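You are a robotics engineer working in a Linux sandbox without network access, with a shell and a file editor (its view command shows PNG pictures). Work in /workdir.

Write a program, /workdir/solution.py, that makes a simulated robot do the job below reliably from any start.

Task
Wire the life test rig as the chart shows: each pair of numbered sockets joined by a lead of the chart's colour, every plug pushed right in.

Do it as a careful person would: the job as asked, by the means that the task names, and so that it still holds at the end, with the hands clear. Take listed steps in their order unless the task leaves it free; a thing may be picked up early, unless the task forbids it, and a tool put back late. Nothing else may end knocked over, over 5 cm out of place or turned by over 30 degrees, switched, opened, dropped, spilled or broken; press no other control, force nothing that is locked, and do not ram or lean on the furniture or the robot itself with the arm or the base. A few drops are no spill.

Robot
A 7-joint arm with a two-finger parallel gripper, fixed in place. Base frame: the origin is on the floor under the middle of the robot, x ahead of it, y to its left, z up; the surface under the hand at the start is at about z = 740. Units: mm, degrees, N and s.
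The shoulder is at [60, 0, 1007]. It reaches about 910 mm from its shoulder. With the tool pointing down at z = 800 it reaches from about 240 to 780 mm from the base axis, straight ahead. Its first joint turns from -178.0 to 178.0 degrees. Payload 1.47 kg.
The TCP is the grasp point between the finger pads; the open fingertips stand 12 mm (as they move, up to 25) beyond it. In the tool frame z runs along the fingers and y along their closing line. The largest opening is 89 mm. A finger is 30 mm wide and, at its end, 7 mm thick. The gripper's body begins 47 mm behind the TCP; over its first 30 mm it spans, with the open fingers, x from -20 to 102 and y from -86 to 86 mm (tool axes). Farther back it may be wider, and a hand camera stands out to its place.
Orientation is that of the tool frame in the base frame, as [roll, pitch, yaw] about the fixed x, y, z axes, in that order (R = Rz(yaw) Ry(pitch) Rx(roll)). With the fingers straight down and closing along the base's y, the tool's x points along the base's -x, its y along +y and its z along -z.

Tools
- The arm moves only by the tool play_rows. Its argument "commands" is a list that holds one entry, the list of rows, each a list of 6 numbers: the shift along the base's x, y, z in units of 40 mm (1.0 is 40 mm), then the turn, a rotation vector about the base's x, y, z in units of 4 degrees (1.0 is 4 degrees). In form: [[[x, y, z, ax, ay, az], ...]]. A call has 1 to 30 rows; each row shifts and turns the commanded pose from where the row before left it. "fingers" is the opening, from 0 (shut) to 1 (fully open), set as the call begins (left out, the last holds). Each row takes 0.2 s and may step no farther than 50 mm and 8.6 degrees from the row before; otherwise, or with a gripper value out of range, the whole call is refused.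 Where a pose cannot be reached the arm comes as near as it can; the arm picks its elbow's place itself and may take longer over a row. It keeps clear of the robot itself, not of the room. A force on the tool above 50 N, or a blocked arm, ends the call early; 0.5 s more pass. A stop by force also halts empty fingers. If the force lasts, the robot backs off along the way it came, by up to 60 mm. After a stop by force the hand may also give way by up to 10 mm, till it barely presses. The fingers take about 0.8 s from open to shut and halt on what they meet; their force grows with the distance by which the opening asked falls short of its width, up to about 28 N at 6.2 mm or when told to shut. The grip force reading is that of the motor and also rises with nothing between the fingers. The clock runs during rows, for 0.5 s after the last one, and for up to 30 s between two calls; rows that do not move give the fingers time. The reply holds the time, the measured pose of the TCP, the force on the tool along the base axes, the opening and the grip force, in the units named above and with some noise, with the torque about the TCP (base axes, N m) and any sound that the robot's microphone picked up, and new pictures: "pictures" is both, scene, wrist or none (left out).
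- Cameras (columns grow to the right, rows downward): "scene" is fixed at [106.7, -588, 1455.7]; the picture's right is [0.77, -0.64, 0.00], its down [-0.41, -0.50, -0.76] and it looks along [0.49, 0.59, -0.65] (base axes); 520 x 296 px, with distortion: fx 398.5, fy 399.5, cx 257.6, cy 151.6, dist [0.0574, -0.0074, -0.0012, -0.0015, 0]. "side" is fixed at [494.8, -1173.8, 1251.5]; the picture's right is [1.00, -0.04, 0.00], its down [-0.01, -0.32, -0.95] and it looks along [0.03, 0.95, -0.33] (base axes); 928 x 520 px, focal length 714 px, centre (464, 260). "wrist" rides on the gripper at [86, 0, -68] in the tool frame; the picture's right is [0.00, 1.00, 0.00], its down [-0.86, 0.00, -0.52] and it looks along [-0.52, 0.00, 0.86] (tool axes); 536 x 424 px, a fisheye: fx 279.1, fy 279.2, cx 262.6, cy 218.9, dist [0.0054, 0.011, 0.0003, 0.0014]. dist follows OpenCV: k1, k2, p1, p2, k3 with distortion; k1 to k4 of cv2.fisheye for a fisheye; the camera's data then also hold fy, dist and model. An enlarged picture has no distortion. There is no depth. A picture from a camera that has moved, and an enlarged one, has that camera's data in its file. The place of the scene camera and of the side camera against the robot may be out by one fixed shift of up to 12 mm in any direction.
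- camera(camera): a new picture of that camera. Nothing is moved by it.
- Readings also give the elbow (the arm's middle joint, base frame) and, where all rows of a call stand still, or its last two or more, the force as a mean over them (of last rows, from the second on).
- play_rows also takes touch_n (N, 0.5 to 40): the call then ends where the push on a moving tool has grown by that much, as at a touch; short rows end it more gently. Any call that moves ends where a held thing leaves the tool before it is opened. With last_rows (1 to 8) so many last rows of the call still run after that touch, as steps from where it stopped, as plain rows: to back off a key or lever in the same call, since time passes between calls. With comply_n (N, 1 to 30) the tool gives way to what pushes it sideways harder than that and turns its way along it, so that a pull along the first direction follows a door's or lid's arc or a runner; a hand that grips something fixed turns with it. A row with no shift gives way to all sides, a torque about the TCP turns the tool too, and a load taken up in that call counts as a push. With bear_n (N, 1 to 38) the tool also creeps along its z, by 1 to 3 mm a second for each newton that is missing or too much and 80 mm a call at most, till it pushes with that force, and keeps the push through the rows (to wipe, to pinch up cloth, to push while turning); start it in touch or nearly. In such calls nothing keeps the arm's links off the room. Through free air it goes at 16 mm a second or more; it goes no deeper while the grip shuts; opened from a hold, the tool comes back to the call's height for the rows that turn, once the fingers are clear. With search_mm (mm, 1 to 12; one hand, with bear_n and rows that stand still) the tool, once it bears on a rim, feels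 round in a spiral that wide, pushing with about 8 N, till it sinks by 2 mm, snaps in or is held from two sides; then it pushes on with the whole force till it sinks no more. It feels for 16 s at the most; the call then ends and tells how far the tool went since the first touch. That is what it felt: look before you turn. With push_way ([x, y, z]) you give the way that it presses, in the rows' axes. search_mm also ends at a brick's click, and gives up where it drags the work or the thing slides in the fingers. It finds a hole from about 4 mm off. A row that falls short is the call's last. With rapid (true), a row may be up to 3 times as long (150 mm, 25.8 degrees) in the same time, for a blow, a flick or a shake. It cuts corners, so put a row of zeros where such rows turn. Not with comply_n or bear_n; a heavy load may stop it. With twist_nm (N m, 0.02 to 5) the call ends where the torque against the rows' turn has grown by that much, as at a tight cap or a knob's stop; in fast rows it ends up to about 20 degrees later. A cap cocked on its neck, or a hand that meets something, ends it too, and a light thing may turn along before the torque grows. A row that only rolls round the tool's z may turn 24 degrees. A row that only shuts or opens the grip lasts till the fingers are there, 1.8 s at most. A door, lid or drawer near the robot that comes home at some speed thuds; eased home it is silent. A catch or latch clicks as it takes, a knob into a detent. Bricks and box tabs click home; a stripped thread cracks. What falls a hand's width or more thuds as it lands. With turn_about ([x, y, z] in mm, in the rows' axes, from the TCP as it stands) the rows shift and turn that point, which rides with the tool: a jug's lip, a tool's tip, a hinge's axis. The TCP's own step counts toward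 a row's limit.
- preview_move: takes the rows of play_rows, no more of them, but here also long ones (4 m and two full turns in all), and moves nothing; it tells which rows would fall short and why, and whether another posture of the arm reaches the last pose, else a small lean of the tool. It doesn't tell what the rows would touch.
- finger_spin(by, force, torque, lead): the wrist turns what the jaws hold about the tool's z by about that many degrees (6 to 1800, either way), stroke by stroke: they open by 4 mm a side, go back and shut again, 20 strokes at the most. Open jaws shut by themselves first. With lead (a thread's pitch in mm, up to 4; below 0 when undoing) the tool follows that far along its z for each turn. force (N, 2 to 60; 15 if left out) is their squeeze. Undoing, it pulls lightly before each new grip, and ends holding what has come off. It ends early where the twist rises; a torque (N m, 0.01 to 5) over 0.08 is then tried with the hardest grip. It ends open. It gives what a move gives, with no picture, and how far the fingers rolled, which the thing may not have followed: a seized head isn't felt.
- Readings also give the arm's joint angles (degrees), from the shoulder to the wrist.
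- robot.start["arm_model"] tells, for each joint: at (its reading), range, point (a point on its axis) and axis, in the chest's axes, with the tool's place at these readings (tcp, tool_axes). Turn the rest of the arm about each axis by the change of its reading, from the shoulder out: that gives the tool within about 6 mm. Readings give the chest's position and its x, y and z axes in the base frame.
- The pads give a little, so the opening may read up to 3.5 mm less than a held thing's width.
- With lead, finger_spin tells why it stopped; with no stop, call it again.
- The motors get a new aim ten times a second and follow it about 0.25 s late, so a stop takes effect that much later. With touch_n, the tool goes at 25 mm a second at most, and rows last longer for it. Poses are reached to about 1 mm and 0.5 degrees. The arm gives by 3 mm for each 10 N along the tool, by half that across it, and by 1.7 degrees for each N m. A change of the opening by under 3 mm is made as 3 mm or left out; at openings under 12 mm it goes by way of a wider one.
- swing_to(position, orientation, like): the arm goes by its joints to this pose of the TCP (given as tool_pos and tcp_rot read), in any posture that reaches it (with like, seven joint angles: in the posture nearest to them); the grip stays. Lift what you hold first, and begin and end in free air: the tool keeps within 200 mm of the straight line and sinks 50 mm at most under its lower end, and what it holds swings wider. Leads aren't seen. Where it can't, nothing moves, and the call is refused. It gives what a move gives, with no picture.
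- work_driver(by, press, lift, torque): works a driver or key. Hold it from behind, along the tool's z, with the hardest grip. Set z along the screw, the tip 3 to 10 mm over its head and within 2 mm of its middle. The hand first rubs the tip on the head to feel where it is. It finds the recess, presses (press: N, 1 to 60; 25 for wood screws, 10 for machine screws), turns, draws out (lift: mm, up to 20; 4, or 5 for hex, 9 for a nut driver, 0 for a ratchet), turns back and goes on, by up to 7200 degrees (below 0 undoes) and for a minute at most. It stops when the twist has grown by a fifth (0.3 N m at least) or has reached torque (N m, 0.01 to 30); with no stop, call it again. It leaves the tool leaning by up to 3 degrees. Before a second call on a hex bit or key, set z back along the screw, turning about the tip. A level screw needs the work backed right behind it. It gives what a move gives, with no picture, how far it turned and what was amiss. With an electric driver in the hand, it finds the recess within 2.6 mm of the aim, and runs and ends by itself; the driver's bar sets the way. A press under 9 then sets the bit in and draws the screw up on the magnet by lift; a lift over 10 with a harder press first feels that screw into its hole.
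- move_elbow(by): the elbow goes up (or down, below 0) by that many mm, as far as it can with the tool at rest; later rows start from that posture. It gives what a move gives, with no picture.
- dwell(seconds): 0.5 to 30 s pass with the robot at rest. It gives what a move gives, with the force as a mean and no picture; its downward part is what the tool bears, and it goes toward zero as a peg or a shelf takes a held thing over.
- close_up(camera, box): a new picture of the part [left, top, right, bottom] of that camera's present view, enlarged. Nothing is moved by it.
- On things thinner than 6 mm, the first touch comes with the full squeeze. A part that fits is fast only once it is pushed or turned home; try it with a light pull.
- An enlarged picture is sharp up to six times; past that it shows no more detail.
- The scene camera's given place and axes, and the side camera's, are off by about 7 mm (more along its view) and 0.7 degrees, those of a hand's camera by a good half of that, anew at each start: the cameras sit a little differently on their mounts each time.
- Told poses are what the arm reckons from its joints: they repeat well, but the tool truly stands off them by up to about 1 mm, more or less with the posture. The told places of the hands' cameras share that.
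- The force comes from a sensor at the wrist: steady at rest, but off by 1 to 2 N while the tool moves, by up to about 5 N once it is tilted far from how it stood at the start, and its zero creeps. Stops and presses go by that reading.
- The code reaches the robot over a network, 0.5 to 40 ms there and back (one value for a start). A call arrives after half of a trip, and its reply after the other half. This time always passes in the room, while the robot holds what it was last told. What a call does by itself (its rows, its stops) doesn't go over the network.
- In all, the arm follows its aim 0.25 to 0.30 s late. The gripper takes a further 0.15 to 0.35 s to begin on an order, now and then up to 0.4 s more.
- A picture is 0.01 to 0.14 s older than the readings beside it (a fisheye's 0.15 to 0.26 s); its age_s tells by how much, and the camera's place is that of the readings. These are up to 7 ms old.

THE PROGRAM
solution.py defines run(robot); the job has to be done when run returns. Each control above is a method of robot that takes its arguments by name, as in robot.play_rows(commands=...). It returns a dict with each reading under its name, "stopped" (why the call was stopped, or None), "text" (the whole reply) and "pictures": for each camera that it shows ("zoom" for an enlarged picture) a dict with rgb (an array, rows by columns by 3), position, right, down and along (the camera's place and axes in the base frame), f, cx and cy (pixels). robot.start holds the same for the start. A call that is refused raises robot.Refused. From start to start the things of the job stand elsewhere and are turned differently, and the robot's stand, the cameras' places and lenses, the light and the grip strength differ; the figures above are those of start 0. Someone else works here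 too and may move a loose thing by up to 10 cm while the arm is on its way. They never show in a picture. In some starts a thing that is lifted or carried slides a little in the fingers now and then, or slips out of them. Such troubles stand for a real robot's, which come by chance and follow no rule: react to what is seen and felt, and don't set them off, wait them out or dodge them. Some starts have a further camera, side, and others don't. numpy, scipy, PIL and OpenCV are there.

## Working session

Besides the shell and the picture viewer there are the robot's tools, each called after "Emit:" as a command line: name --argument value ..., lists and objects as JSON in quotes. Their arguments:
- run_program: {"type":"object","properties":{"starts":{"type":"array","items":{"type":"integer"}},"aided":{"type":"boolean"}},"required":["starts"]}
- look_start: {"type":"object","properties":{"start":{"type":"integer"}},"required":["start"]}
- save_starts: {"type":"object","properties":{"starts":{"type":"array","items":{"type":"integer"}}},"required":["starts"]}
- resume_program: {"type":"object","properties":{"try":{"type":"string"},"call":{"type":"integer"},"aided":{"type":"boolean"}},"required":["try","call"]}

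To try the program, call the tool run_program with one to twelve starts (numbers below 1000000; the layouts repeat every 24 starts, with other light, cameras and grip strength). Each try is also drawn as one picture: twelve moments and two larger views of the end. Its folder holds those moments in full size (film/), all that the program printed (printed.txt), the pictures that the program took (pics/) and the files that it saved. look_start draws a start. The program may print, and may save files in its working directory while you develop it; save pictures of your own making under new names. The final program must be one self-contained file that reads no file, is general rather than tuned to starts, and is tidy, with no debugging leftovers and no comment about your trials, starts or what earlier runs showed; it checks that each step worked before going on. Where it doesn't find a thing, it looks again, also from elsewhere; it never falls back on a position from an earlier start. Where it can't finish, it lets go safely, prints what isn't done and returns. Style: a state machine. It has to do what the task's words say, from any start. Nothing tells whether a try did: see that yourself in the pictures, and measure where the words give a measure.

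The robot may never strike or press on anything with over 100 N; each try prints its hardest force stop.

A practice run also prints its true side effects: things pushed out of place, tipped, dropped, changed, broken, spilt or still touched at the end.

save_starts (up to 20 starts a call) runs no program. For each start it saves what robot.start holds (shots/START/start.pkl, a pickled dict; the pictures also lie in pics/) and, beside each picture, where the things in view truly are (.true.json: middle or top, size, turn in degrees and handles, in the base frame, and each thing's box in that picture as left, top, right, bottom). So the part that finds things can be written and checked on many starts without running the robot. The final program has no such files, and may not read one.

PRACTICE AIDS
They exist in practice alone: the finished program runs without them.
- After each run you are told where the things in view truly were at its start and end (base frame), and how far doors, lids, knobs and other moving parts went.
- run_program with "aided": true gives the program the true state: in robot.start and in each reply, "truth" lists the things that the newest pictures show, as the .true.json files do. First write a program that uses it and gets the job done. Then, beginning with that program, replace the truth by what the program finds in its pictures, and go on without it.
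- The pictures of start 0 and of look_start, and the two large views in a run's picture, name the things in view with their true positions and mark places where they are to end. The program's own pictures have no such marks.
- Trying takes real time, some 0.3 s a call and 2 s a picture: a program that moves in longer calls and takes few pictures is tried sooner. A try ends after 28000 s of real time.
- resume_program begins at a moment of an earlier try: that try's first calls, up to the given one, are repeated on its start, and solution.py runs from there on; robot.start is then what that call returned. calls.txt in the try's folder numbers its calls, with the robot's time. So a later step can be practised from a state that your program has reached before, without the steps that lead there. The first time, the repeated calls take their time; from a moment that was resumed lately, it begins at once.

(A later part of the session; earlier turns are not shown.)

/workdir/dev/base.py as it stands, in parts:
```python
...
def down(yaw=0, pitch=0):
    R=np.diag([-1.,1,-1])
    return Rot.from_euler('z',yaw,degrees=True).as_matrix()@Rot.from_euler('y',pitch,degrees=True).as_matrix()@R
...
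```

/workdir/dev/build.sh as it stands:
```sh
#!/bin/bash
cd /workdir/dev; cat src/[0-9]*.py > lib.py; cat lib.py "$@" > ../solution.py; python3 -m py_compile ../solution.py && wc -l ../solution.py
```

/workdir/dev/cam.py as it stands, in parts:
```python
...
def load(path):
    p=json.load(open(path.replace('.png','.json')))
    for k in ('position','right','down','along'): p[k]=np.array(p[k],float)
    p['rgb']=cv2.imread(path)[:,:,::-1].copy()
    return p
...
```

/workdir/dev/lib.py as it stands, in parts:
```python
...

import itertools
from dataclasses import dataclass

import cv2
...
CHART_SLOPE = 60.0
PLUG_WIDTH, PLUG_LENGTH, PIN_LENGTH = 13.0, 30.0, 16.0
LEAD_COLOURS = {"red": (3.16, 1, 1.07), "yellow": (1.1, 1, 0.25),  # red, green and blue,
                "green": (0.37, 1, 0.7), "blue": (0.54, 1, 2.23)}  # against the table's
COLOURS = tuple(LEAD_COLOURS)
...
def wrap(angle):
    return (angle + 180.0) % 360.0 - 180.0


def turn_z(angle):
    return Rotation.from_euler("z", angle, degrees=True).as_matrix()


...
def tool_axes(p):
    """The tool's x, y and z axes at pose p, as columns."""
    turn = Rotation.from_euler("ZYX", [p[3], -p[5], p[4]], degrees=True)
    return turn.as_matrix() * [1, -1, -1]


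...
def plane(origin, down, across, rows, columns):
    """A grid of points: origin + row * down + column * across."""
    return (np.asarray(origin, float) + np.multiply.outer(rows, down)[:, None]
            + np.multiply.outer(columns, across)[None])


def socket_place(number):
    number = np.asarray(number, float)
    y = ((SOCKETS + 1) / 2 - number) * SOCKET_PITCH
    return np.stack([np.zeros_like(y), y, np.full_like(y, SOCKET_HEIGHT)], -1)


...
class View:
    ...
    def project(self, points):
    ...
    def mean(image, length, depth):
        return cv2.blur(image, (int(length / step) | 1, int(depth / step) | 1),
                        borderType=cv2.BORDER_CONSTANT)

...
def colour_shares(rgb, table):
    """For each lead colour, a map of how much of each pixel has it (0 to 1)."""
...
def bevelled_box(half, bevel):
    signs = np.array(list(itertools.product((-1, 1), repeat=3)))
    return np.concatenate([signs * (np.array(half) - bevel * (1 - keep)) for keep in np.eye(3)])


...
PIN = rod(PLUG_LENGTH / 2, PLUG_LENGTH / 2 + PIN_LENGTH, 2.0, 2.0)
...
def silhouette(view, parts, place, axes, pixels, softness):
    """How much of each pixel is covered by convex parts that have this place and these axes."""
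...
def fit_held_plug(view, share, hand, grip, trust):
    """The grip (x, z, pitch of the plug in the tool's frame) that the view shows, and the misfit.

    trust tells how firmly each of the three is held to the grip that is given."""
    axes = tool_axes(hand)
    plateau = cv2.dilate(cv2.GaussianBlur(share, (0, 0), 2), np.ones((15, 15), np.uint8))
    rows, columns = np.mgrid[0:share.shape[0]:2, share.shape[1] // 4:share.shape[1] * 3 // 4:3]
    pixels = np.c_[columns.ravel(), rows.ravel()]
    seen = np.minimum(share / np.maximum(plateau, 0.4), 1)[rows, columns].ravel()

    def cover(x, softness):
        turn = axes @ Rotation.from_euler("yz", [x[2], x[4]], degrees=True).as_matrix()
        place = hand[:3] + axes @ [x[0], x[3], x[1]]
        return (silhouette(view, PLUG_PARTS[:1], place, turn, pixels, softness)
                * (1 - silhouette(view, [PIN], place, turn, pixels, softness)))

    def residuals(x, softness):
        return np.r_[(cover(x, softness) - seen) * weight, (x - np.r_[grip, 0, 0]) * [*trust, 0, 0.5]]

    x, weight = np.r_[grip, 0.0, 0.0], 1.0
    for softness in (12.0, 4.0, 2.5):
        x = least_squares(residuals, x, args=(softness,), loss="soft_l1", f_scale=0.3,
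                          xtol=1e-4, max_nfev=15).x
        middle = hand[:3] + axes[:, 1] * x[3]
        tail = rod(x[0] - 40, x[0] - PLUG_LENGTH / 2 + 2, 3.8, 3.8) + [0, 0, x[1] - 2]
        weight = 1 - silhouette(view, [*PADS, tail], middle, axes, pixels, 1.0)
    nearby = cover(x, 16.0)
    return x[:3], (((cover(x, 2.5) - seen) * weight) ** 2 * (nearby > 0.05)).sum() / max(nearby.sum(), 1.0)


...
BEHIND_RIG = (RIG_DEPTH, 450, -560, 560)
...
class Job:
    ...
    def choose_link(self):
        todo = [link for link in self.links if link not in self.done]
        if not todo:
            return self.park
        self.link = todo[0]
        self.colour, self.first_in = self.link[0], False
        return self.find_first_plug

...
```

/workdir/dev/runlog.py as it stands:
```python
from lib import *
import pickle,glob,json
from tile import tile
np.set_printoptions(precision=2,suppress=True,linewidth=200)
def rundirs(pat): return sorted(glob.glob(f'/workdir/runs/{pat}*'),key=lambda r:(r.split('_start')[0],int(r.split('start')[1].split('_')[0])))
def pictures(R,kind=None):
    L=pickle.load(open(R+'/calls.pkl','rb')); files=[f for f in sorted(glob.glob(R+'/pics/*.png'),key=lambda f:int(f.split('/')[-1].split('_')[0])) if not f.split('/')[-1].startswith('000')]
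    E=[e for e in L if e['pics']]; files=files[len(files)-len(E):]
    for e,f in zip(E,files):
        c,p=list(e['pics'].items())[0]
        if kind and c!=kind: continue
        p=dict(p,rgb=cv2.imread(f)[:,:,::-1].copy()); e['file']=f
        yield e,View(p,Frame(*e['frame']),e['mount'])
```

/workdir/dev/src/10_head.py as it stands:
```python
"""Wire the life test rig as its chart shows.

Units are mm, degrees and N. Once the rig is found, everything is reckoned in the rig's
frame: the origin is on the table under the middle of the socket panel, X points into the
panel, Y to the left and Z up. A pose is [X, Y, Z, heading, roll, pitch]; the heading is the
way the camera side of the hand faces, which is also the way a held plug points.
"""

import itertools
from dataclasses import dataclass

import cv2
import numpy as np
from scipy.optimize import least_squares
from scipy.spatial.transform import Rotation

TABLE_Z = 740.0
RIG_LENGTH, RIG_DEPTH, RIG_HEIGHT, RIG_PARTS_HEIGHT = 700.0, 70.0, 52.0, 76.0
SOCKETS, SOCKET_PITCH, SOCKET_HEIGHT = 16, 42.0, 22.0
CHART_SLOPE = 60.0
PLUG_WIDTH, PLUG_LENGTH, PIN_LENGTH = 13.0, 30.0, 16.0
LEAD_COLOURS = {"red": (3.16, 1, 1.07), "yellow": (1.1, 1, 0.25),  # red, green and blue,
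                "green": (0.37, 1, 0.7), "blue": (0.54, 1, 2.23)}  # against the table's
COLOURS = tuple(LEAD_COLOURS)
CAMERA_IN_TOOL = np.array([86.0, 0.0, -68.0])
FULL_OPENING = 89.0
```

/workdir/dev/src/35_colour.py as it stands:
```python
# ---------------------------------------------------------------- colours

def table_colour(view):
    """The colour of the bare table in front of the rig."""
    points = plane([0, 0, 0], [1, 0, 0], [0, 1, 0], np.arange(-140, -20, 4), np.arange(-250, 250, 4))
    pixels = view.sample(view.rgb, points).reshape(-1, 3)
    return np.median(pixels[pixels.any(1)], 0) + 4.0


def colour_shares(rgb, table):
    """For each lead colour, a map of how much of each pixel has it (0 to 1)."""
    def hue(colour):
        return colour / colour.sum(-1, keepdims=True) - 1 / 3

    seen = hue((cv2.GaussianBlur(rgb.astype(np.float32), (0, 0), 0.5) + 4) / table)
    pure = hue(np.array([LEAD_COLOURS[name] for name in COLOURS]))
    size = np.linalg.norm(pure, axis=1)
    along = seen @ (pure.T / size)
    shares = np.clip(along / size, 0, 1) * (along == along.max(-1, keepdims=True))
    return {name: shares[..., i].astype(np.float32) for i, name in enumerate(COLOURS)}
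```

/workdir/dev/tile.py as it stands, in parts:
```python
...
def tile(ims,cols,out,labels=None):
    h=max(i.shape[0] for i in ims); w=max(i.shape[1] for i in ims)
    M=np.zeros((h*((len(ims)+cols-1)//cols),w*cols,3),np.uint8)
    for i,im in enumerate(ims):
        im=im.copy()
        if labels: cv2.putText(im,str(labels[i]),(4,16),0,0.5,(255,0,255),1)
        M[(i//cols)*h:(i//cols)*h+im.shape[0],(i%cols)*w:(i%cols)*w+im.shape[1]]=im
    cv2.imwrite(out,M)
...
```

View /workdir/dev/t0.png

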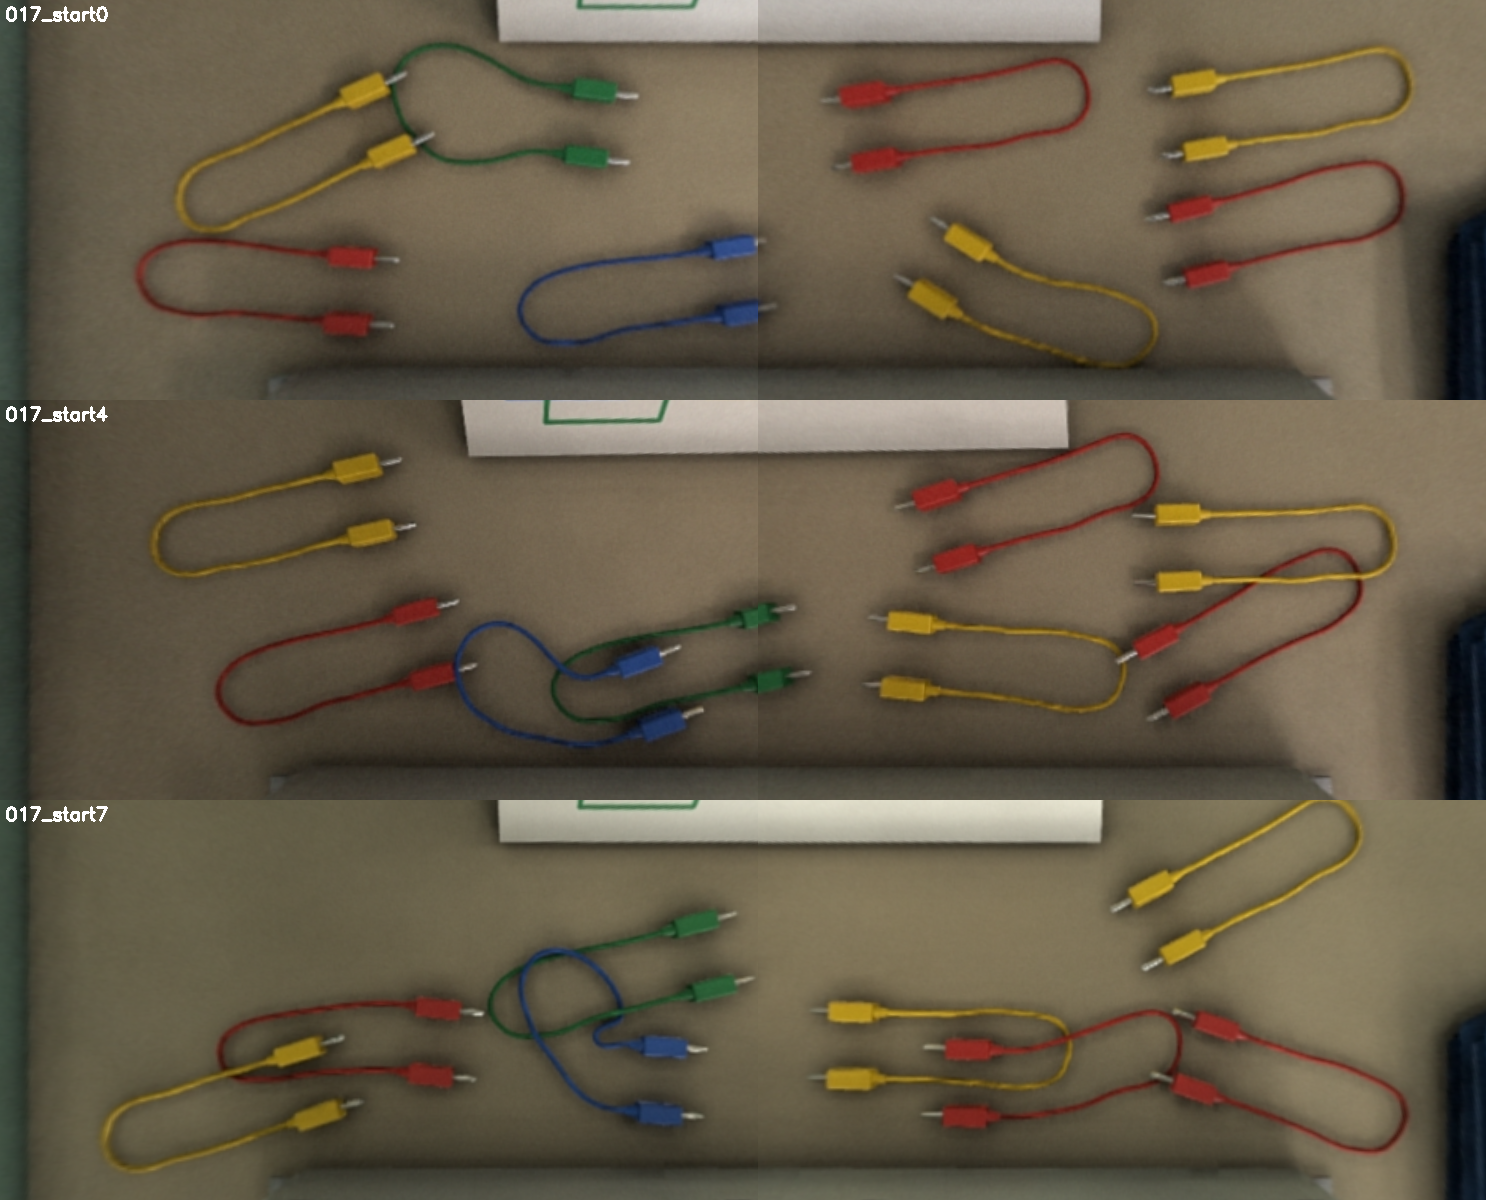

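View /workdir/dev/t1.png

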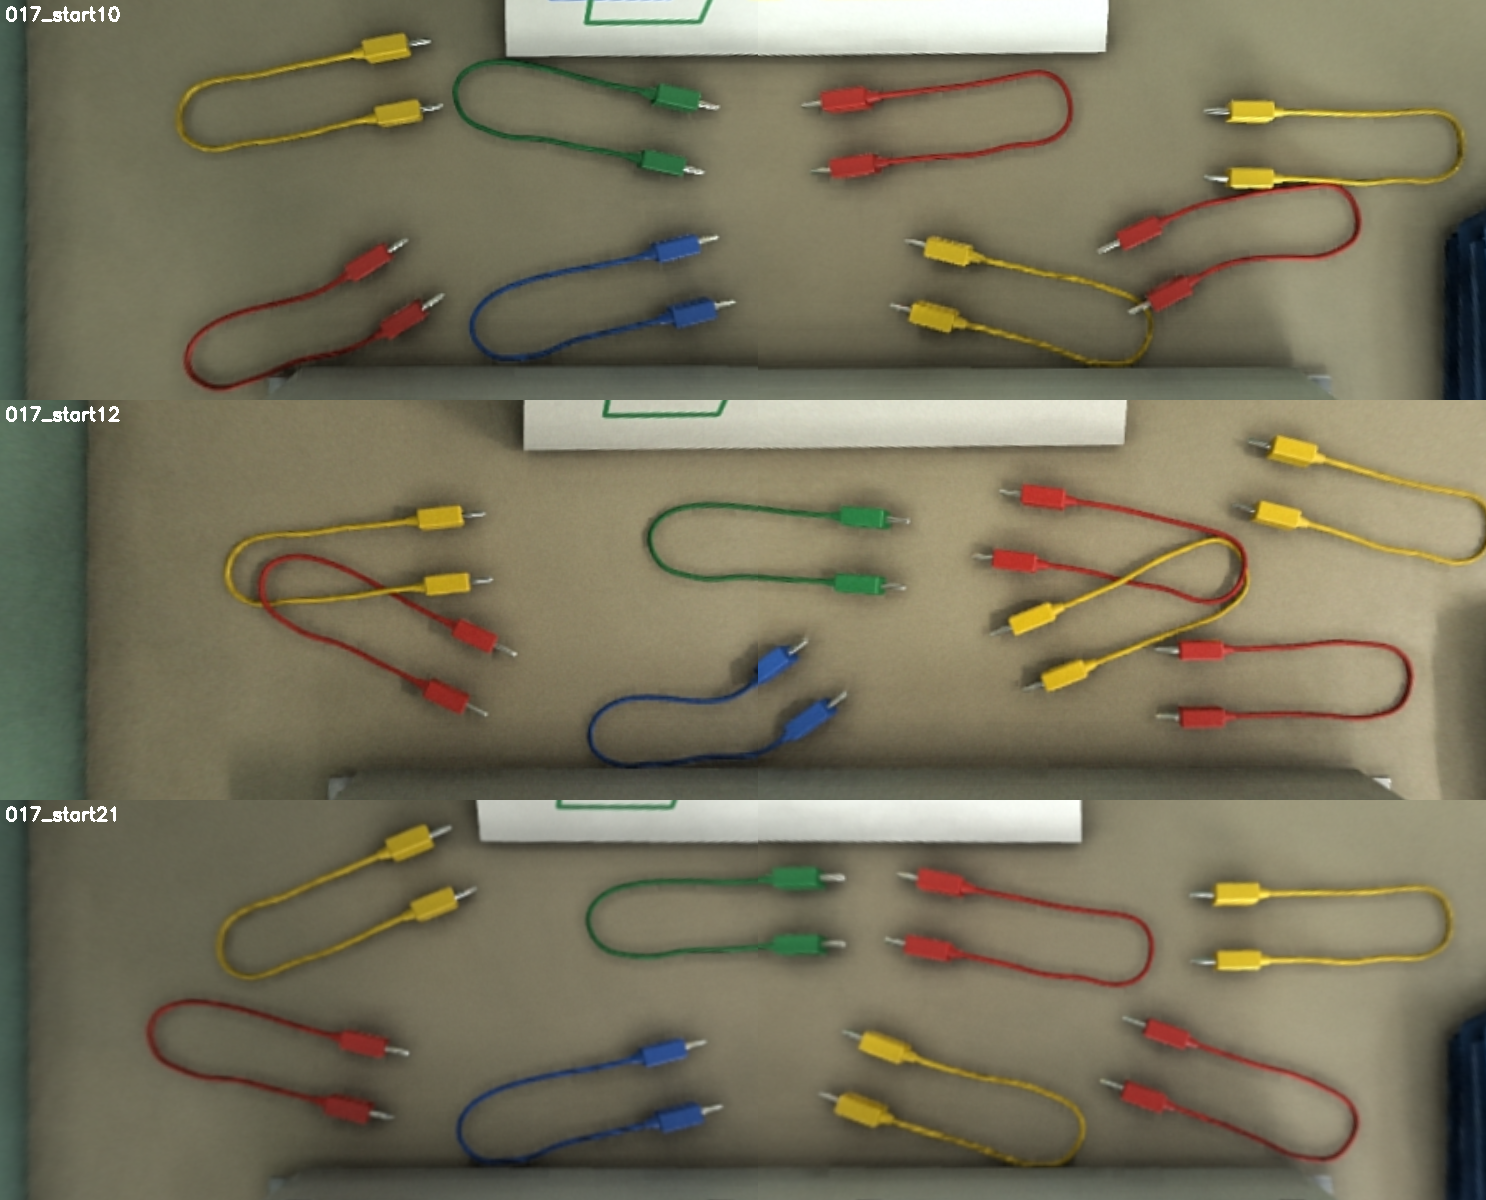

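```bash
cd /workdir/dev; python3 - <<'E'
import pickle,numpy as np
st=pickle.load(open('/workdir/shots/0/start.pkl','rb')); print(st['arm_model']['range'])
L=pickle.load(open('/workdir/runs/017_start21/calls.pkl','rb'))
for e in L:
    if e['n'] in (286,288): print(e['reply']['text'][:900]); print([k for k in e['reply']])
E
cat d5.py; cat tile.py
```

```text
[[-175.0, 175.0], [-116.0, 118.0], [-175.0, 175.0], [-3.0, 181.0], [-175.0, 175.0], [-95.0, 178.0], [-175.0, 175.0]]
time_s: 621.5
tool_pos: [478.1, 379.4, 1171.3]
tcp_rot: [-173.9, 4.5, -81.4]
ft_force: [0.2, 0.4, 0.7]
wrist_torque: [-0.05, 0.06, 0.01]
width: 12.8
grip_force: 27.9
joint angles: [175.2, -40.4, -89.7, 61.8, -46.9, 104.2, 147.0]
elbow: [254.2, 35.9, 1229.9]
out of reach, approached as far as the arm can: row 9 (row 9: joint 1 at its end (1 is at the shoulder); short by 12.0 mm and 0.0 degrees)
joints allow a turn about the tool's z of: [30.0, -320.0]
chest position: [0.0, 0.2, 1007.4]
chest axes: [[1.0, 0.0, 0.0], [0.0, 1.0, 0.0], [0.0, 0.0, 1.0]]
['stopped', 'text', 'time_s', 'tool_pos', 'tcp_rot', 'ft_force', 'wrist_torque', 'width', 'grip_force', 'joint angles', 'elbow', 'out of reach, approached as far as the arm can', "joints allow a turn about the tool's z of", 'chest position', 'chest axes']
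time_s: 630.5
tool_pos: [519.9, 137.7, 819.8]
tcp_rot: [178.1, -1.0, -0.5]
ft_force: [-0.5, -2.5, 1.1]
wrist_torque: [0.01, 0.08, 0.04]
width: 13.2
grip_force: 27.7
joint angles: [125.5, -68.7, -91.3, 119.6, -73.7, 79.9, 63.9]
elbow: [261.9, -191.9, 1112.0]
joints allow a turn about the tool's z of: [140.0, -240.0]
chest position: [-0.2, -0.1, 1007.1]
chest axes: [[1.0, 0.0002, 0.0001], [-0.0002, 1.0, 0.0001], [-0.0001, -0.0001, 1.0]]
stops so far: 1, the hardest at 57 N
stopped in row 13: the force on the tool passed its limit at 57 N (the readings are from after the stop); the commanded pose is now the measured one
['stopped', 'text', 'time_s', 'tool_pos', 'tcp_rot', 'ft_force', 'wrist_torque', 'width', 'grip_force', 'joint angles', 'elbow', "joints allow a turn about the tool's z of", 'chest position', 'chest axes', 'stops so far', 'stopped in row 13']
from runlog import *
import sys,time
ims=[]
for R in rundirs(sys.argv[1]):
    for e,v in list(pictures(R,'zoom'))[::2]:
        j=e['job']; sh=colour_shares(v.rgb,j['table'])[j['colour']]; t=time.time()
        g,m=fit_held_plug(v,sh,e['hand'],j['grip'],(0,300,300)); h=e['hand']; A=tool_axes(h)
        im=cv2.resize(v.rgb[40:440,150:390,::-1],None,fx=2,fy=2,interpolation=cv2.INTER_CUBIC)
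        for part in (PLUG_PARTS[0],PIN):
            c=(v.project(part@A.T+h[:3]+A@[g[0],0,g[1]])-[150,40])*2+0.5
            cv2.polylines(im,[cv2.convexHull(c.astype(np.int32))],True,(255,0,255),1)
        ims.append(im)
tile(ims[:8],4,'t.png')
import sys, cv2, numpy as np
def tile(ims,cols,out,labels=None):
    h=max(i.shape[0] for i in ims); w=max(i.shape[1] for i in ims)
    M=np.zeros((h*((len(ims)+cols-1)//cols),w*cols,3),np.uint8)
    for i,im in enumerate(ims):
        im=im.copy()
        if labels: cv2.putText(im,str(labels[i]),(4,16),0,0.5,(255,0,255),1)
        M[(i//cols)*h:(i//cols)*h+im.shape[0],(i%cols)*w:(i%cols)*w+im.shape[1]]=im
    cv2.imwrite(out,M)
if __name__=='__main__':
    cols=int(sys.argv[1]); sc=float(sys.argv[2]); fs=sys.argv[3:]
    tile([cv2.resize(cv2.imread(f),None,fx=sc,fy=sc,interpolation=cv2.INTER_AREA if sc<1 else cv2.INTER_CUBIC) for f in fs],cols,'/workdir/dev/t.png',[f.split('/')[-1] for f in fs])
```

```bash
cd /workdir/dev; cat > d7.py <<'E'
from runlog import *
import lib,sys,time
D=[]
for R in rundirs('017'):
    for e,v in pictures(R,'zoom'):
        if e['state']=='check_grip':
            j=e['job']; D.append((v,colour_shares(v.rgb,j['table'])[j['colour']],e['hand'],j['grip'],j['colour'],R[-7:],e['n']))
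D=[d for d in D if d[3][0]>0 and d[3][1]<22][::4]
dirs=np.array([d for d in itertools.product((0,1),repeat=3) if any(d)],float); dirs/=np.linalg.norm(dirs,axis=1,keepdims=True)
def rbox(half,r):
    signs=np.array(list(itertools.product((-1,1),repeat=3)))
    return np.concatenate([signs*(np.array(half)-r+r*d) for d in dirs])
P0=lib.PLUG_PARTS
for name,body in [('bev1',bevelled_box([15,6.5,6.5],1)),('bev1.5',bevelled_box([15,6.5,6.5],1.5)),('bev2',bevelled_box([15,6.5,6.5],2)),('r2',rbox([15,6.5,6.5],2)),('r2.5',rbox([15,6.5,6.5],2.5)),('r3',rbox([15,6.5,6.5],3))]:
    lib.PLUG_PARTS=(body,*P0[1:]); out=[]
    for v,sh,h,g,c,R,n in D:
        x,m=fit_held_plug(v,sh,h,g,(0,0,0)); d=x-g; out.append([*d,d[1]-31*np.sin(np.radians(x[2])),m*100])
    out=np.array(out); print(name,np.median(out,0),out.std(0))
ims=[cv2.resize(np.hstack([d[0].rgb[40:424,170:370,::-1],cv2.cvtColor((d[1][40:424,170:370]*255).astype(np.uint8),8)]),None,fx=1,fy=1) for d in D[::3]]
tile(ims[:8],4,'t.png')
E
python3 d7.py
```

```text
bev1 [-4.42  5.54 -7.16  9.82  1.09] [0.89 0.99 1.17 1.09 0.41]
bev1.5 [-2.55  3.46 -6.    6.78  0.98] [0.62 0.74 1.12 0.79 0.41]
bev2 [-0.9   1.63 -5.58  4.49  1.04] [0.42 0.58 1.13 0.62 0.47]
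r2 [-2.37  3.32 -5.76  6.7   0.99] [0.83 0.97 1.07 1.07 0.4 ]
r2.5 [-0.96  1.77 -4.85  4.63  0.98] [0.66 0.82 1.03 0.85 0.44]
r3 [ 0.48  0.13 -4.3   2.63  1.06] [0.5  0.69 1.02 0.7  0.44]
```

View /workdir/dev/t.png

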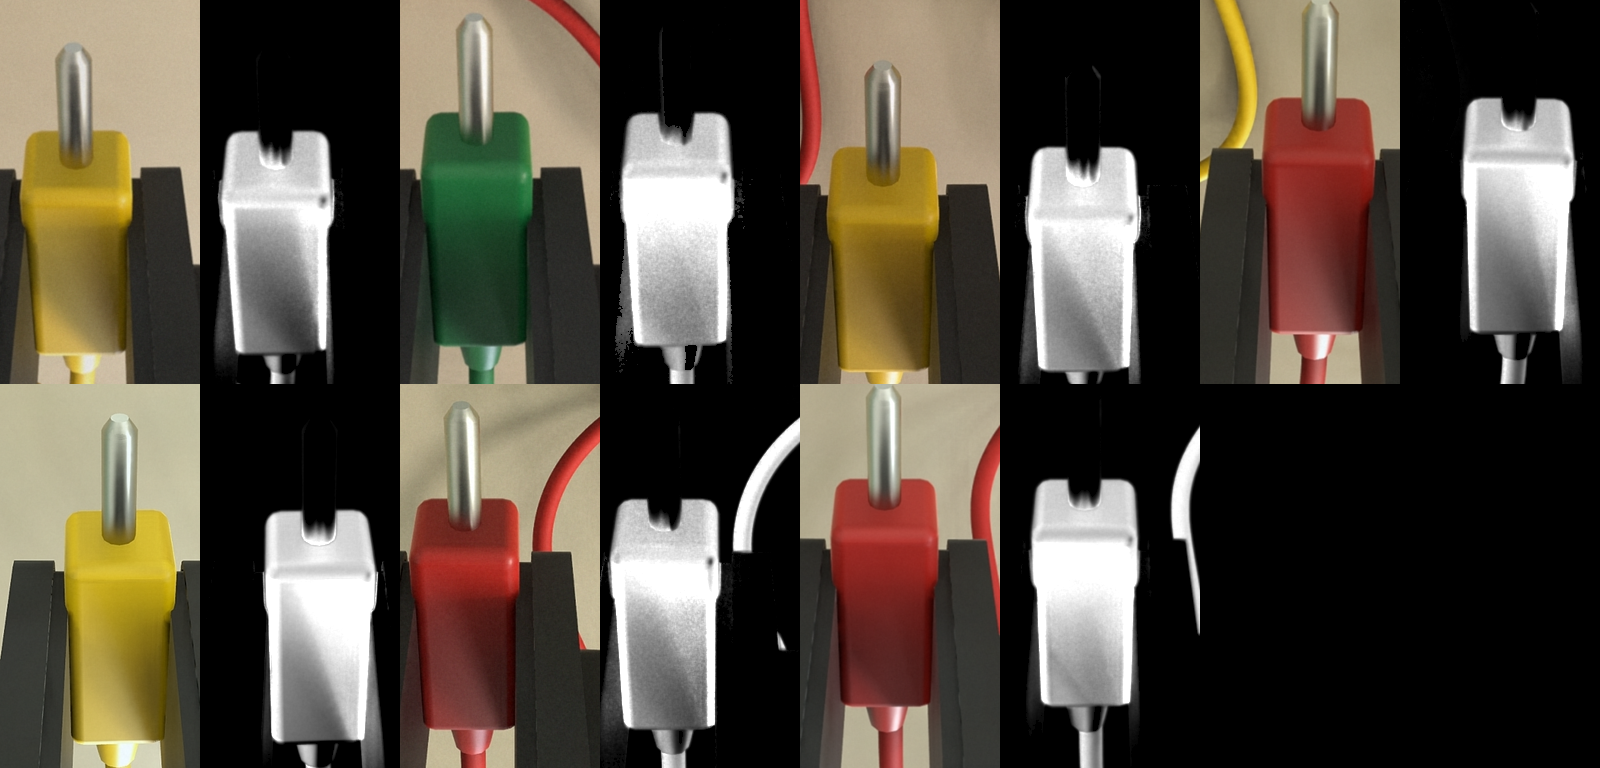

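```bash
cd /workdir/dev; cat > d8.py <<'E'
exec(open('d7.py').read().split("P0=")[0])
import inspect
src=inspect.getsource(lib.fit_held_plug)
P0=lib.PLUG_PARTS
for lab,a,b in [('base','XX','XX'),('plat.2','np.maximum(plateau, 0.4)','np.maximum(plateau, 0.2)'),('plat.12','np.maximum(plateau, 0.4)','np.maximum(plateau, 0.12)'),('thr','share / np.maximum(plateau, 0.4)','share/0.3'),('nopin','(1 - silhouette(view, [PIN], place, turn, pixels, softness))','(1 - silhouette(view, [PIN+[2,0,0]], place, turn, pixels, softness))')]:
  ns=dict(lib.__dict__); exec(src.replace(a,b),ns)
  for name,body in [('bev2',bevelled_box([15,6.5,6.5],2)),('bev1.5s',bevelled_box([14.7,6.2,6.2],1.5))]:
    ns['PLUG_PARTS']=(body,*P0[1:]); out=[]
    for v,sh,h,g,c,R,n in D:
        x,m=ns['fit_held_plug'](v,sh,h,g,(0,0,0)); d=x-g; out.append([*d,d[1]-31*np.sin(np.radians(x[2])),m*100])
    out=np.array(out); print(lab,name,np.median(out,0),out.std(0))
E
python3 d8.py
```

```text
base bev2 [-0.9   1.63 -5.58  4.49  1.04] [0.42 0.58 1.13 0.62 0.47]
base bev1.5s [ 0.79 -0.44 -3.78  1.92  1.02] [0.6  0.81 1.   0.84 0.43]
plat.2 bev2 [-0.9   1.63 -5.58  4.49  1.07] [0.42 0.57 1.13 0.62 0.46]
plat.2 bev1.5s [ 0.79 -0.44 -3.78  1.92  1.09] [0.6  0.8  0.99 0.84 0.42]
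plat.12 bev2 [-0.9   1.57 -5.58  4.49  1.16] [0.53 0.79 1.69 0.62 0.55]
plat.12 bev1.5s [ 0.79 -0.46 -3.78  1.84  1.18] [0.71 1.02 1.53 0.84 0.5 ]
thr bev2 [-0.2   0.87 -9.07  6.11  0.77] [1.05 1.51 9.09 3.12 0.46]
thr bev1.5s [ 1.33 -0.94 -8.28  3.89  0.92] [1.2  1.61 2.5  1.76 0.38]
nopin bev2 [-0.12  1.61  5.06 -1.24  1.27] [0.55 1.16 2.29 0.41 0.57]
nopin bev1.5s [ 2.1  -1.3   4.87 -4.12  1.06] [0.41 0.75 1.84 0.53 0.55]
```

```bash
cd /workdir/dev; cp -r src src_v1; python3 - <<'E'
s=open('src/10_head.py').read()
s=s.replace("import itertools\nfrom dataclasses","import itertools\nfrom collections import Counter\nfrom dataclasses")
s=s.replace("PLUG_WIDTH, PLUG_LENGTH, PIN_LENGTH = 13.0, 30.0, 16.0\n","PLUG_WIDTH, PLUG_LENGTH, PIN_LENGTH, CABLE_WIDTH = 13.0, 30.0, 16.0, 3.6\n")
open('src/10_head.py','w').write(s)
s=open('src/35_colour.py').read()
s+='''class Sight:
    """A view of the table, with a map for each lead colour."""

    def __init__(self, view, table):
        self.view, self.shares = view, colour_shares(view.rgb, table)

    def sample(self, colour, points):
        return self.view.sample(self.shares[colour], points)

    def joins(self, colour, a, b, gap=0):
        """Whether this colour runs from point a to point b, with breaks of at most gap pixels."""
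        mask = cv2.dilate((self.shares[colour] > 0.2).astype(np.uint8), np.ones((gap + 1,) * 2, np.uint8))
        pieces = cv2.connectedComponents(mask)[1]
        u, v = np.clip(self.view.project([a, b]).round().astype(int), 0, np.array(mask.shape[::-1]) - 1).T
        return pieces[v[0], u[0]] == pieces[v[1], u[1]] != 0


'''
open('src/35_colour.py','w').write(s)
E
cat > src/45_plugs.py <<'E'
# ---------------------------------------------------------------- seeing leads

def bevelled_box(half, bevel):
    signs = np.array(list(itertools.product((-1, 1), repeat=3)))
    return np.concatenate([signs * (np.array(half) - bevel * (1 - keep)) for keep in np.eye(3)])


def rod(start, end, start_radius, end_radius):
    around = np.linspace(0, 2 * np.pi, 8, endpoint=False)
    return np.concatenate([np.c_[np.full(8, x), radius * np.cos(around), radius * np.sin(around)]
                           for x, radius in ((start, start_radius), (end, end_radius))])


def disc(diameter):
    return cv2.getStructuringElement(cv2.MORPH_ELLIPSE, (diameter, diameter))


# The parts of a plug, about the middle of its body, with x toward the pin. The foot of the
# pin mirrors the body's colour, so it is left out.
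BODY = bevelled_box([PLUG_LENGTH / 2, PLUG_WIDTH / 2, PLUG_WIDTH / 2], 2.4)
PIN = rod(PLUG_LENGTH / 2 + 1, PLUG_LENGTH / 2 + PIN_LENGTH, 2.0, 2.0)
COLOURED_PARTS = (BODY, rod(-PLUG_LENGTH / 2, -PLUG_LENGTH / 2 - 7, 3.5, 2.3),
                  rod(-PLUG_LENGTH / 2 - 7, -PLUG_LENGTH / 2 - 16, 1.9, 1.9))
PADS = [bevelled_box([15.5, 10, 20], 0.0) + [0, side * 14.8, 5] for side in (-1, 1)]


@dataclass
class Hold:
    """A place where a lead can be taken: a plug's body, or a stretch of cable."""
    colour: str
    place: np.ndarray
    heading: float        # toward the pin, or along the cable toward its nearer plug
    is_plug: bool
    doubt: float
    clutter: float = 0.0  # mm2 of other things where the fingers come down
    on_top: bool = False  # no other lead lies across this one


def silhouette(view, parts, place, axes, pixels, softness):
    """How much of each pixel is covered by convex parts that have this place and these axes."""
    distances = []
    for part in parts:
        corners = view.project(part @ axes.T + place)
        hull = corners[cv2.convexHull(corners.astype(np.float32), returnPoints=False)[:, 0]]
        edges = np.roll(hull, -1, 0) - hull
        normals = edges[:, ::-1] * [1, -1] / (np.linalg.norm(edges, axis=1, keepdims=True) + 1e-9)
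        distances.append((pixels @ normals.T - (hull * normals).sum(1)).max(1))
    return 0.5 - 0.5 * np.tanh(np.min(distances, 0) / softness)


def slant(view, place):
    """How far from straight down the camera looks at place."""
    way = place - view.place
    return np.degrees(np.arctan2(np.hypot(*way[:2]), -way[2]))


def inside(place, area):
    """Whether place lies in area (low X, high X, low Y, high Y)."""
    return area[0] <= place[0] <= area[1] and area[2] <= place[1] <= area[3]


def clutter(sight, hold):
    """The area of other leads, on both sides of hold, where the fingers come down."""
    axes = turn_z(hold.heading)
    points = plane([*hold.place[:2], CABLE_WIDTH], axes[:, 0], axes[:, 1], np.arange(-23, 12), np.r_[-21:-8, 9:22])
    other = sum(sight.sample(colour, points) for colour in COLOURS).ravel() > 0.4
    if hold.is_plug:
        pixels = sight.view.project(points).reshape(-1, 2)
        other &= silhouette(sight.view, COLOURED_PARTS, hold.place, axes, pixels, 3.0) < 0.15
    return other.sum()


def find_lumps(sight, colour, area):
    """The places in area where this colour is too wide for a cable."""
    xs, ys = np.arange(area[0] - 30, area[1] + 30), np.arange(area[2] - 30, area[3] + 30)
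    points = plane([0, 0, PLUG_WIDTH / 2], [1, 0, 0], [0, 1, 0], xs, ys)
    solid = cv2.morphologyEx(np.minimum(sight.sample(colour, points), 0.6), cv2.MORPH_OPEN, disc(9))
    bulk = cv2.GaussianBlur(solid * (solid > 0.35), (0, 0), 7)
    around = cv2.blur(solid, (91, 91))
    peaks = (bulk == cv2.dilate(bulk, disc(9))) & (bulk > 0.2) & (bulk > 3 * around)
    return [place for place in points[peaks] if inside(place, area)]


def fit_lying_plug(sight, colour, place):
    """The plug that best explains the lump of colour about place, or None if none does."""
    view, offsets = sight.view, np.arange(-32, 33, 1.25)
    points = plane(place, [1, 0, 0], [0, 1, 0], offsets, offsets)
    pixels, seen = view.project(points).reshape(-1, 2), sight.sample(colour, points).ravel()
    seen = np.clip(seen / max(np.percentile(seen, 96), 0.1), 0, 1)
    softness = 1.2 + 0.3 * view.focal[0] / np.linalg.norm(place - view.place)

    def cover(x, softness=softness):
        return silhouette(view, COLOURED_PARTS, np.r_[x[:2], place[2]], turn_z(x[2]), pixels, softness)

    def fit(heading):
        return least_squares(lambda x: cover(x) - seen, [*place[:2], heading], x_scale=[1, 1, 4],
                             loss="soft_l1", f_scale=0.3, xtol=1e-4, max_nfev=12)

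    first = min(range(0, 360, 20), key=lambda a: ((cover([*place[:2], a]) - seen) ** 2).sum())
    best = min(fit(first), fit(first + 180), key=lambda result: result.cost)
    nearby = cover(best.x, 3 * softness)
    misfit = (best.fun ** 2 * (nearby > 0.05)).sum() / max(nearby.sum(), 1.0)
    if misfit > 0.14 or nearby.sum() < 50:
        return None
    plug = Hold(colour, np.r_[best.x[:2], place[2]], wrap(best.x[2]), True, 10 * misfit + slant(view, place) / 30)
    plug.clutter = clutter(sight, plug)
    return plug


def find_plugs(sight, colour, area):
    """The plugs of one colour that lie on the table within area."""
    fits = [fit_lying_plug(sight, colour, place) for place in find_lumps(sight, colour, area)]
    plugs = distinct([plug for plug in fits if plug])
    for plug, other in itertools.permutations(plugs, 2):
        plug.on_top |= sight.joins(colour, plug.place, other.place)
    return plugs


def distinct(plugs):
    """The plugs, each once, by its best sighting."""
    kept = []
    for plug in sorted(plugs, key=lambda plug: plug.doubt):
        same = [other for other in kept if np.linalg.norm((plug.place - other.place)[:2]) < 12]
        if same:
            same[0].on_top |= plug.on_top
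        else:
            kept.append(plug)
    return kept


def follow_cable(sight, colour, start, length):
    """Holds on the cable that leads away from start. The best are this length along it."""
    offsets = np.arange(-length - 90, length + 91)
    points = plane([*start[:2], CABLE_WIDTH / 2], [1, 0, 0], [0, 1, 0], offsets, offsets)
    mask = (sight.sample(colour, points) > 0.25).astype(np.uint8)
    passable = cv2.dilate(mask, disc(7))
    reached = passable * (np.hypot(*np.meshgrid(offsets, offsets)) < 12)
    along = np.full(mask.shape, np.inf)
    for distance in range(12, length + 90, 2):
        along[(reached > 0) & np.isinf(along)] = distance
        reached = cv2.dilate(reached, disc(5)) & passable
    thick = cv2.dilate(cv2.morphologyEx(mask, cv2.MORPH_OPEN, disc(9)), disc(15))
    cable = (mask > 0) & (thick == 0) & np.isfinite(along)
    places, along, holds = points[cable], along[cable], []
    for place in places[::12]:
        near = np.linalg.norm(places - place, axis=1) < 13
        middle = places[near].mean(0)
        spread, ways = np.linalg.eigh(np.cov((places[near] - middle)[:, :2].T, ddof=0))
        if spread[1] > 30 and spread[0] < 5:
            way = ways[:, 1] * -np.sign((places[near] - middle)[:, :2] @ ways[:, 1] @ along[near])
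            doubt = abs(along[near].mean() - length) / 15 + slant(sight.view, middle) / 30
            holds.append(Hold(colour, middle, np.degrees(np.arctan2(way[1], way[0])), False, doubt))
            holds[-1].clutter = clutter(sight, holds[-1])
    return holds


def plug_gap(sight, colour, number):
    """The gap between the panel and the plug of this colour in a socket, or None if it has none."""
    xs = np.arange(10, -60, -0.5)
    points = plane(socket_place(number) + [0, 0, 3], [1, 0, 0], [0, 1, 0], xs, np.r_[-4.5, -3.5, 3.5, 4.5])
    seen = np.minimum(sight.sample(colour, points) / 0.6, 1).mean(1)
    gaps = np.arange(-3, PIN_LENGTH, 0.5)
    body = [seen[(xs < -gap) & (xs > -gap - PLUG_LENGTH)].mean() for gap in gaps]
    edge = [seen[(xs < -gap) & (xs > -gap - 4)].mean() - seen[(xs > -gap) & (xs < 4 - gap)].mean() for gap in gaps]
    best = np.argmax(np.add(body, edge))
    return gaps[best] if body[best] > 0.55 else None


def fit_held_plug(sight, colour, hand, grip):
    """The grip (x, z and pitch of the plug in the tool's frame) that is seen, or None."""
    view, share, axes = sight.view, sight.shares[colour], tool_axes(hand)
    plateau = cv2.dilate(cv2.GaussianBlur(share, (0, 0), 2), np.ones((15, 15), np.uint8))
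    rows, columns = np.mgrid[0:share.shape[0]:2, share.shape[1] // 4:share.shape[1] * 3 // 4:3]
    pixels = np.c_[columns.ravel(), rows.ravel()]
    seen = np.minimum(share / np.maximum(plateau, 0.4), 1)[rows, columns].ravel()

    def cover(x, softness):
        turn = axes @ Rotation.from_euler("yz", [x[2], x[4]], degrees=True).as_matrix()
        place = hand[:3] + axes @ [x[0], x[3], x[1]]
        return (silhouette(view, [BODY], place, turn, pixels, softness)
                * (1 - silhouette(view, [PIN], place, turn, pixels, softness)))

    def residuals(x, softness):
        return np.r_[(cover(x, softness) - seen) * weight, (x - np.r_[grip, 0, 0]) * [0, 0.5, 0.2, 0, 0.5]]

    x, weight = np.r_[grip, 0.0, 0.0], 1.0
    for softness in (12.0, 4.0, 2.5):
        x = least_squares(residuals, x, args=(softness,), loss="soft_l1", f_scale=0.3,
                          xtol=1e-4, max_nfev=15).x
        middle = hand[:3] + axes[:, 1] * x[3]
        tail = rod(x[0] - 40, x[0] - PLUG_LENGTH / 2 + 2, 3.8, 3.8) + [0, 0, x[1] - 2]
        weight = 1 - silhouette(view, [*PADS, tail], middle, axes, pixels, 1.0)
    nearby = cover(x, 16.0)
    misfit = (((cover(x, 2.5) - seen) * weight) ** 2 * (nearby > 0.05)).sum() / max(nearby.sum(), 1.0)
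    return x[:3] if misfit < 0.1 and nearby.sum() > 500 else None


E
./build.sh; cat > d7.py <<'E'
from runlog import *
import lib,sys,time
out=[]
for R in rundirs('017'):
    for e,v in pictures(R,'zoom'):
        if e['state']=='check_grip':
            j=e['job']; g=j['grip']
            if g[0]<0 or g[1]>22: print('odd',g,fit_held_plug(Sight(v,j['table']),j['colour'],e['hand'],np.r_[6,g[1:]])); continue
            x=fit_held_plug(Sight(v,j['table']),j['colour'],e['hand'],np.r_[6,g[1:]]); d=x-g; out.append([*d,d[1]-31*np.sin(np.radians(x[2])),COLOURS.index(j['colour'])])
out=np.array(out); print(np.median(out,0),out.std(0),out.min(0),out.max(0))
for c in range(4): print(COLOURS[c],np.median(out[out[:,4]==c],0),out[out[:,4]==c].std(0))
for R in rundirs('017'):
    e,v=list(pictures(R,'wrist'))[-1]; s=Sight(v,e['job']['table'])
    ch={3:'red',7:'red',8:'red',11:'red',12:'red',15:'red',1:'blue',4:'blue',2:'green',5:'green'}
    print(R[-8:],[plug_gap(s,ch.get(k,'yellow'),k) and float(plug_gap(s,ch.get(k,'yellow'),k)) for k in range(1,17)])
    t=time.time()
    for e,v in [ev for ev in pictures(R,'wrist') if ev[0]['state']=='find_first_plug'][:2]:
        s=Sight(v,e['job']['table']); print('  ',[(c[0],int(p.place[1]),int(p.on_top),int(p.clutter)) for c in COLOURS for p in find_plugs(s,c,BEHIND_RIG)],'%.1f'%(time.time()-t))
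E
python3 d7.py | tr -d "'"
```

```text
958 ../solution.py
odd [-14.8   25.94  -0.  ] [11.97 20.59  0.39]
odd [ 4.99 22.35 -0.  ] [ 6.41 20.99 -0.29]
odd [ 6.9  23.92 -0.  ] [ 8.6  22.59 -1.2 ]
odd [ 7.43 23.78 -0.  ] [ 9.65 21.21 -0.7 ]
[ 0.97  0.14  0.6  -0.28  1.  ] [0.6  1.08 2.05 0.74 0.88] [ 0.2  -5.57 -4.69 -3.04  0.  ] [3.72 1.64 4.43 1.73 3.  ]
red [ 0.85  0.49  1.66 -0.64  0.  ] [0.58 0.9  1.41 0.62 0.  ]
yellow [ 0.98 -0.05  0.23 -0.17  1.  ] [0.44 0.8  1.47 0.5  0.  ]
green [ 0.97 -0.2  -1.6   0.17  2.  ] [0.37 0.65 0.99 0.44 0.  ]
blue [ 1.98 -1.49 -3.62  0.46  3.  ] [0.85 1.81 0.8  1.6  0.  ]
7_start0 [4.0, 4.5, 5.0, 3.5, 4.0, 4.5, 4.5, 4.5, 4.0, 4.5, 4.5, 4.5, 4.5, 4.5, 4.5, 4.5]Traceback (most recent call last):
  File "/workdir/dev/d7.py", line 18, in <module>
    s=Sight(v,e['job']['table']); print('  ',[(c[0],int(p.place[1]),int(p.on_top),int(p.clutter)) for c in COLOURS for p in find_plugs(s,c,BEHIND_RIG)],'%.1f'%(time.time()-t))
                                                                                                                            ~~~~~~~~~~^^^^^^^^^^^^^^^^
  File "/workdir/dev/lib.py", line 483, in find_plugs
    fits = [fit_lying_plug(sight, colour, place) for place in find_lumps(sight, colour, area)]
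            ~~~~~~~~~~~~~~^^^^^^^^^^^^^^^^^^^^^^
  File "/workdir/dev/lib.py", line 477, in fit_lying_plug
    plug.clutter = clutter(sight, plug)
                   ~~~~~~~^^^^^^^^^^^^^
TypeError: clutter() missing 1 required positional argument: 'plug'
```

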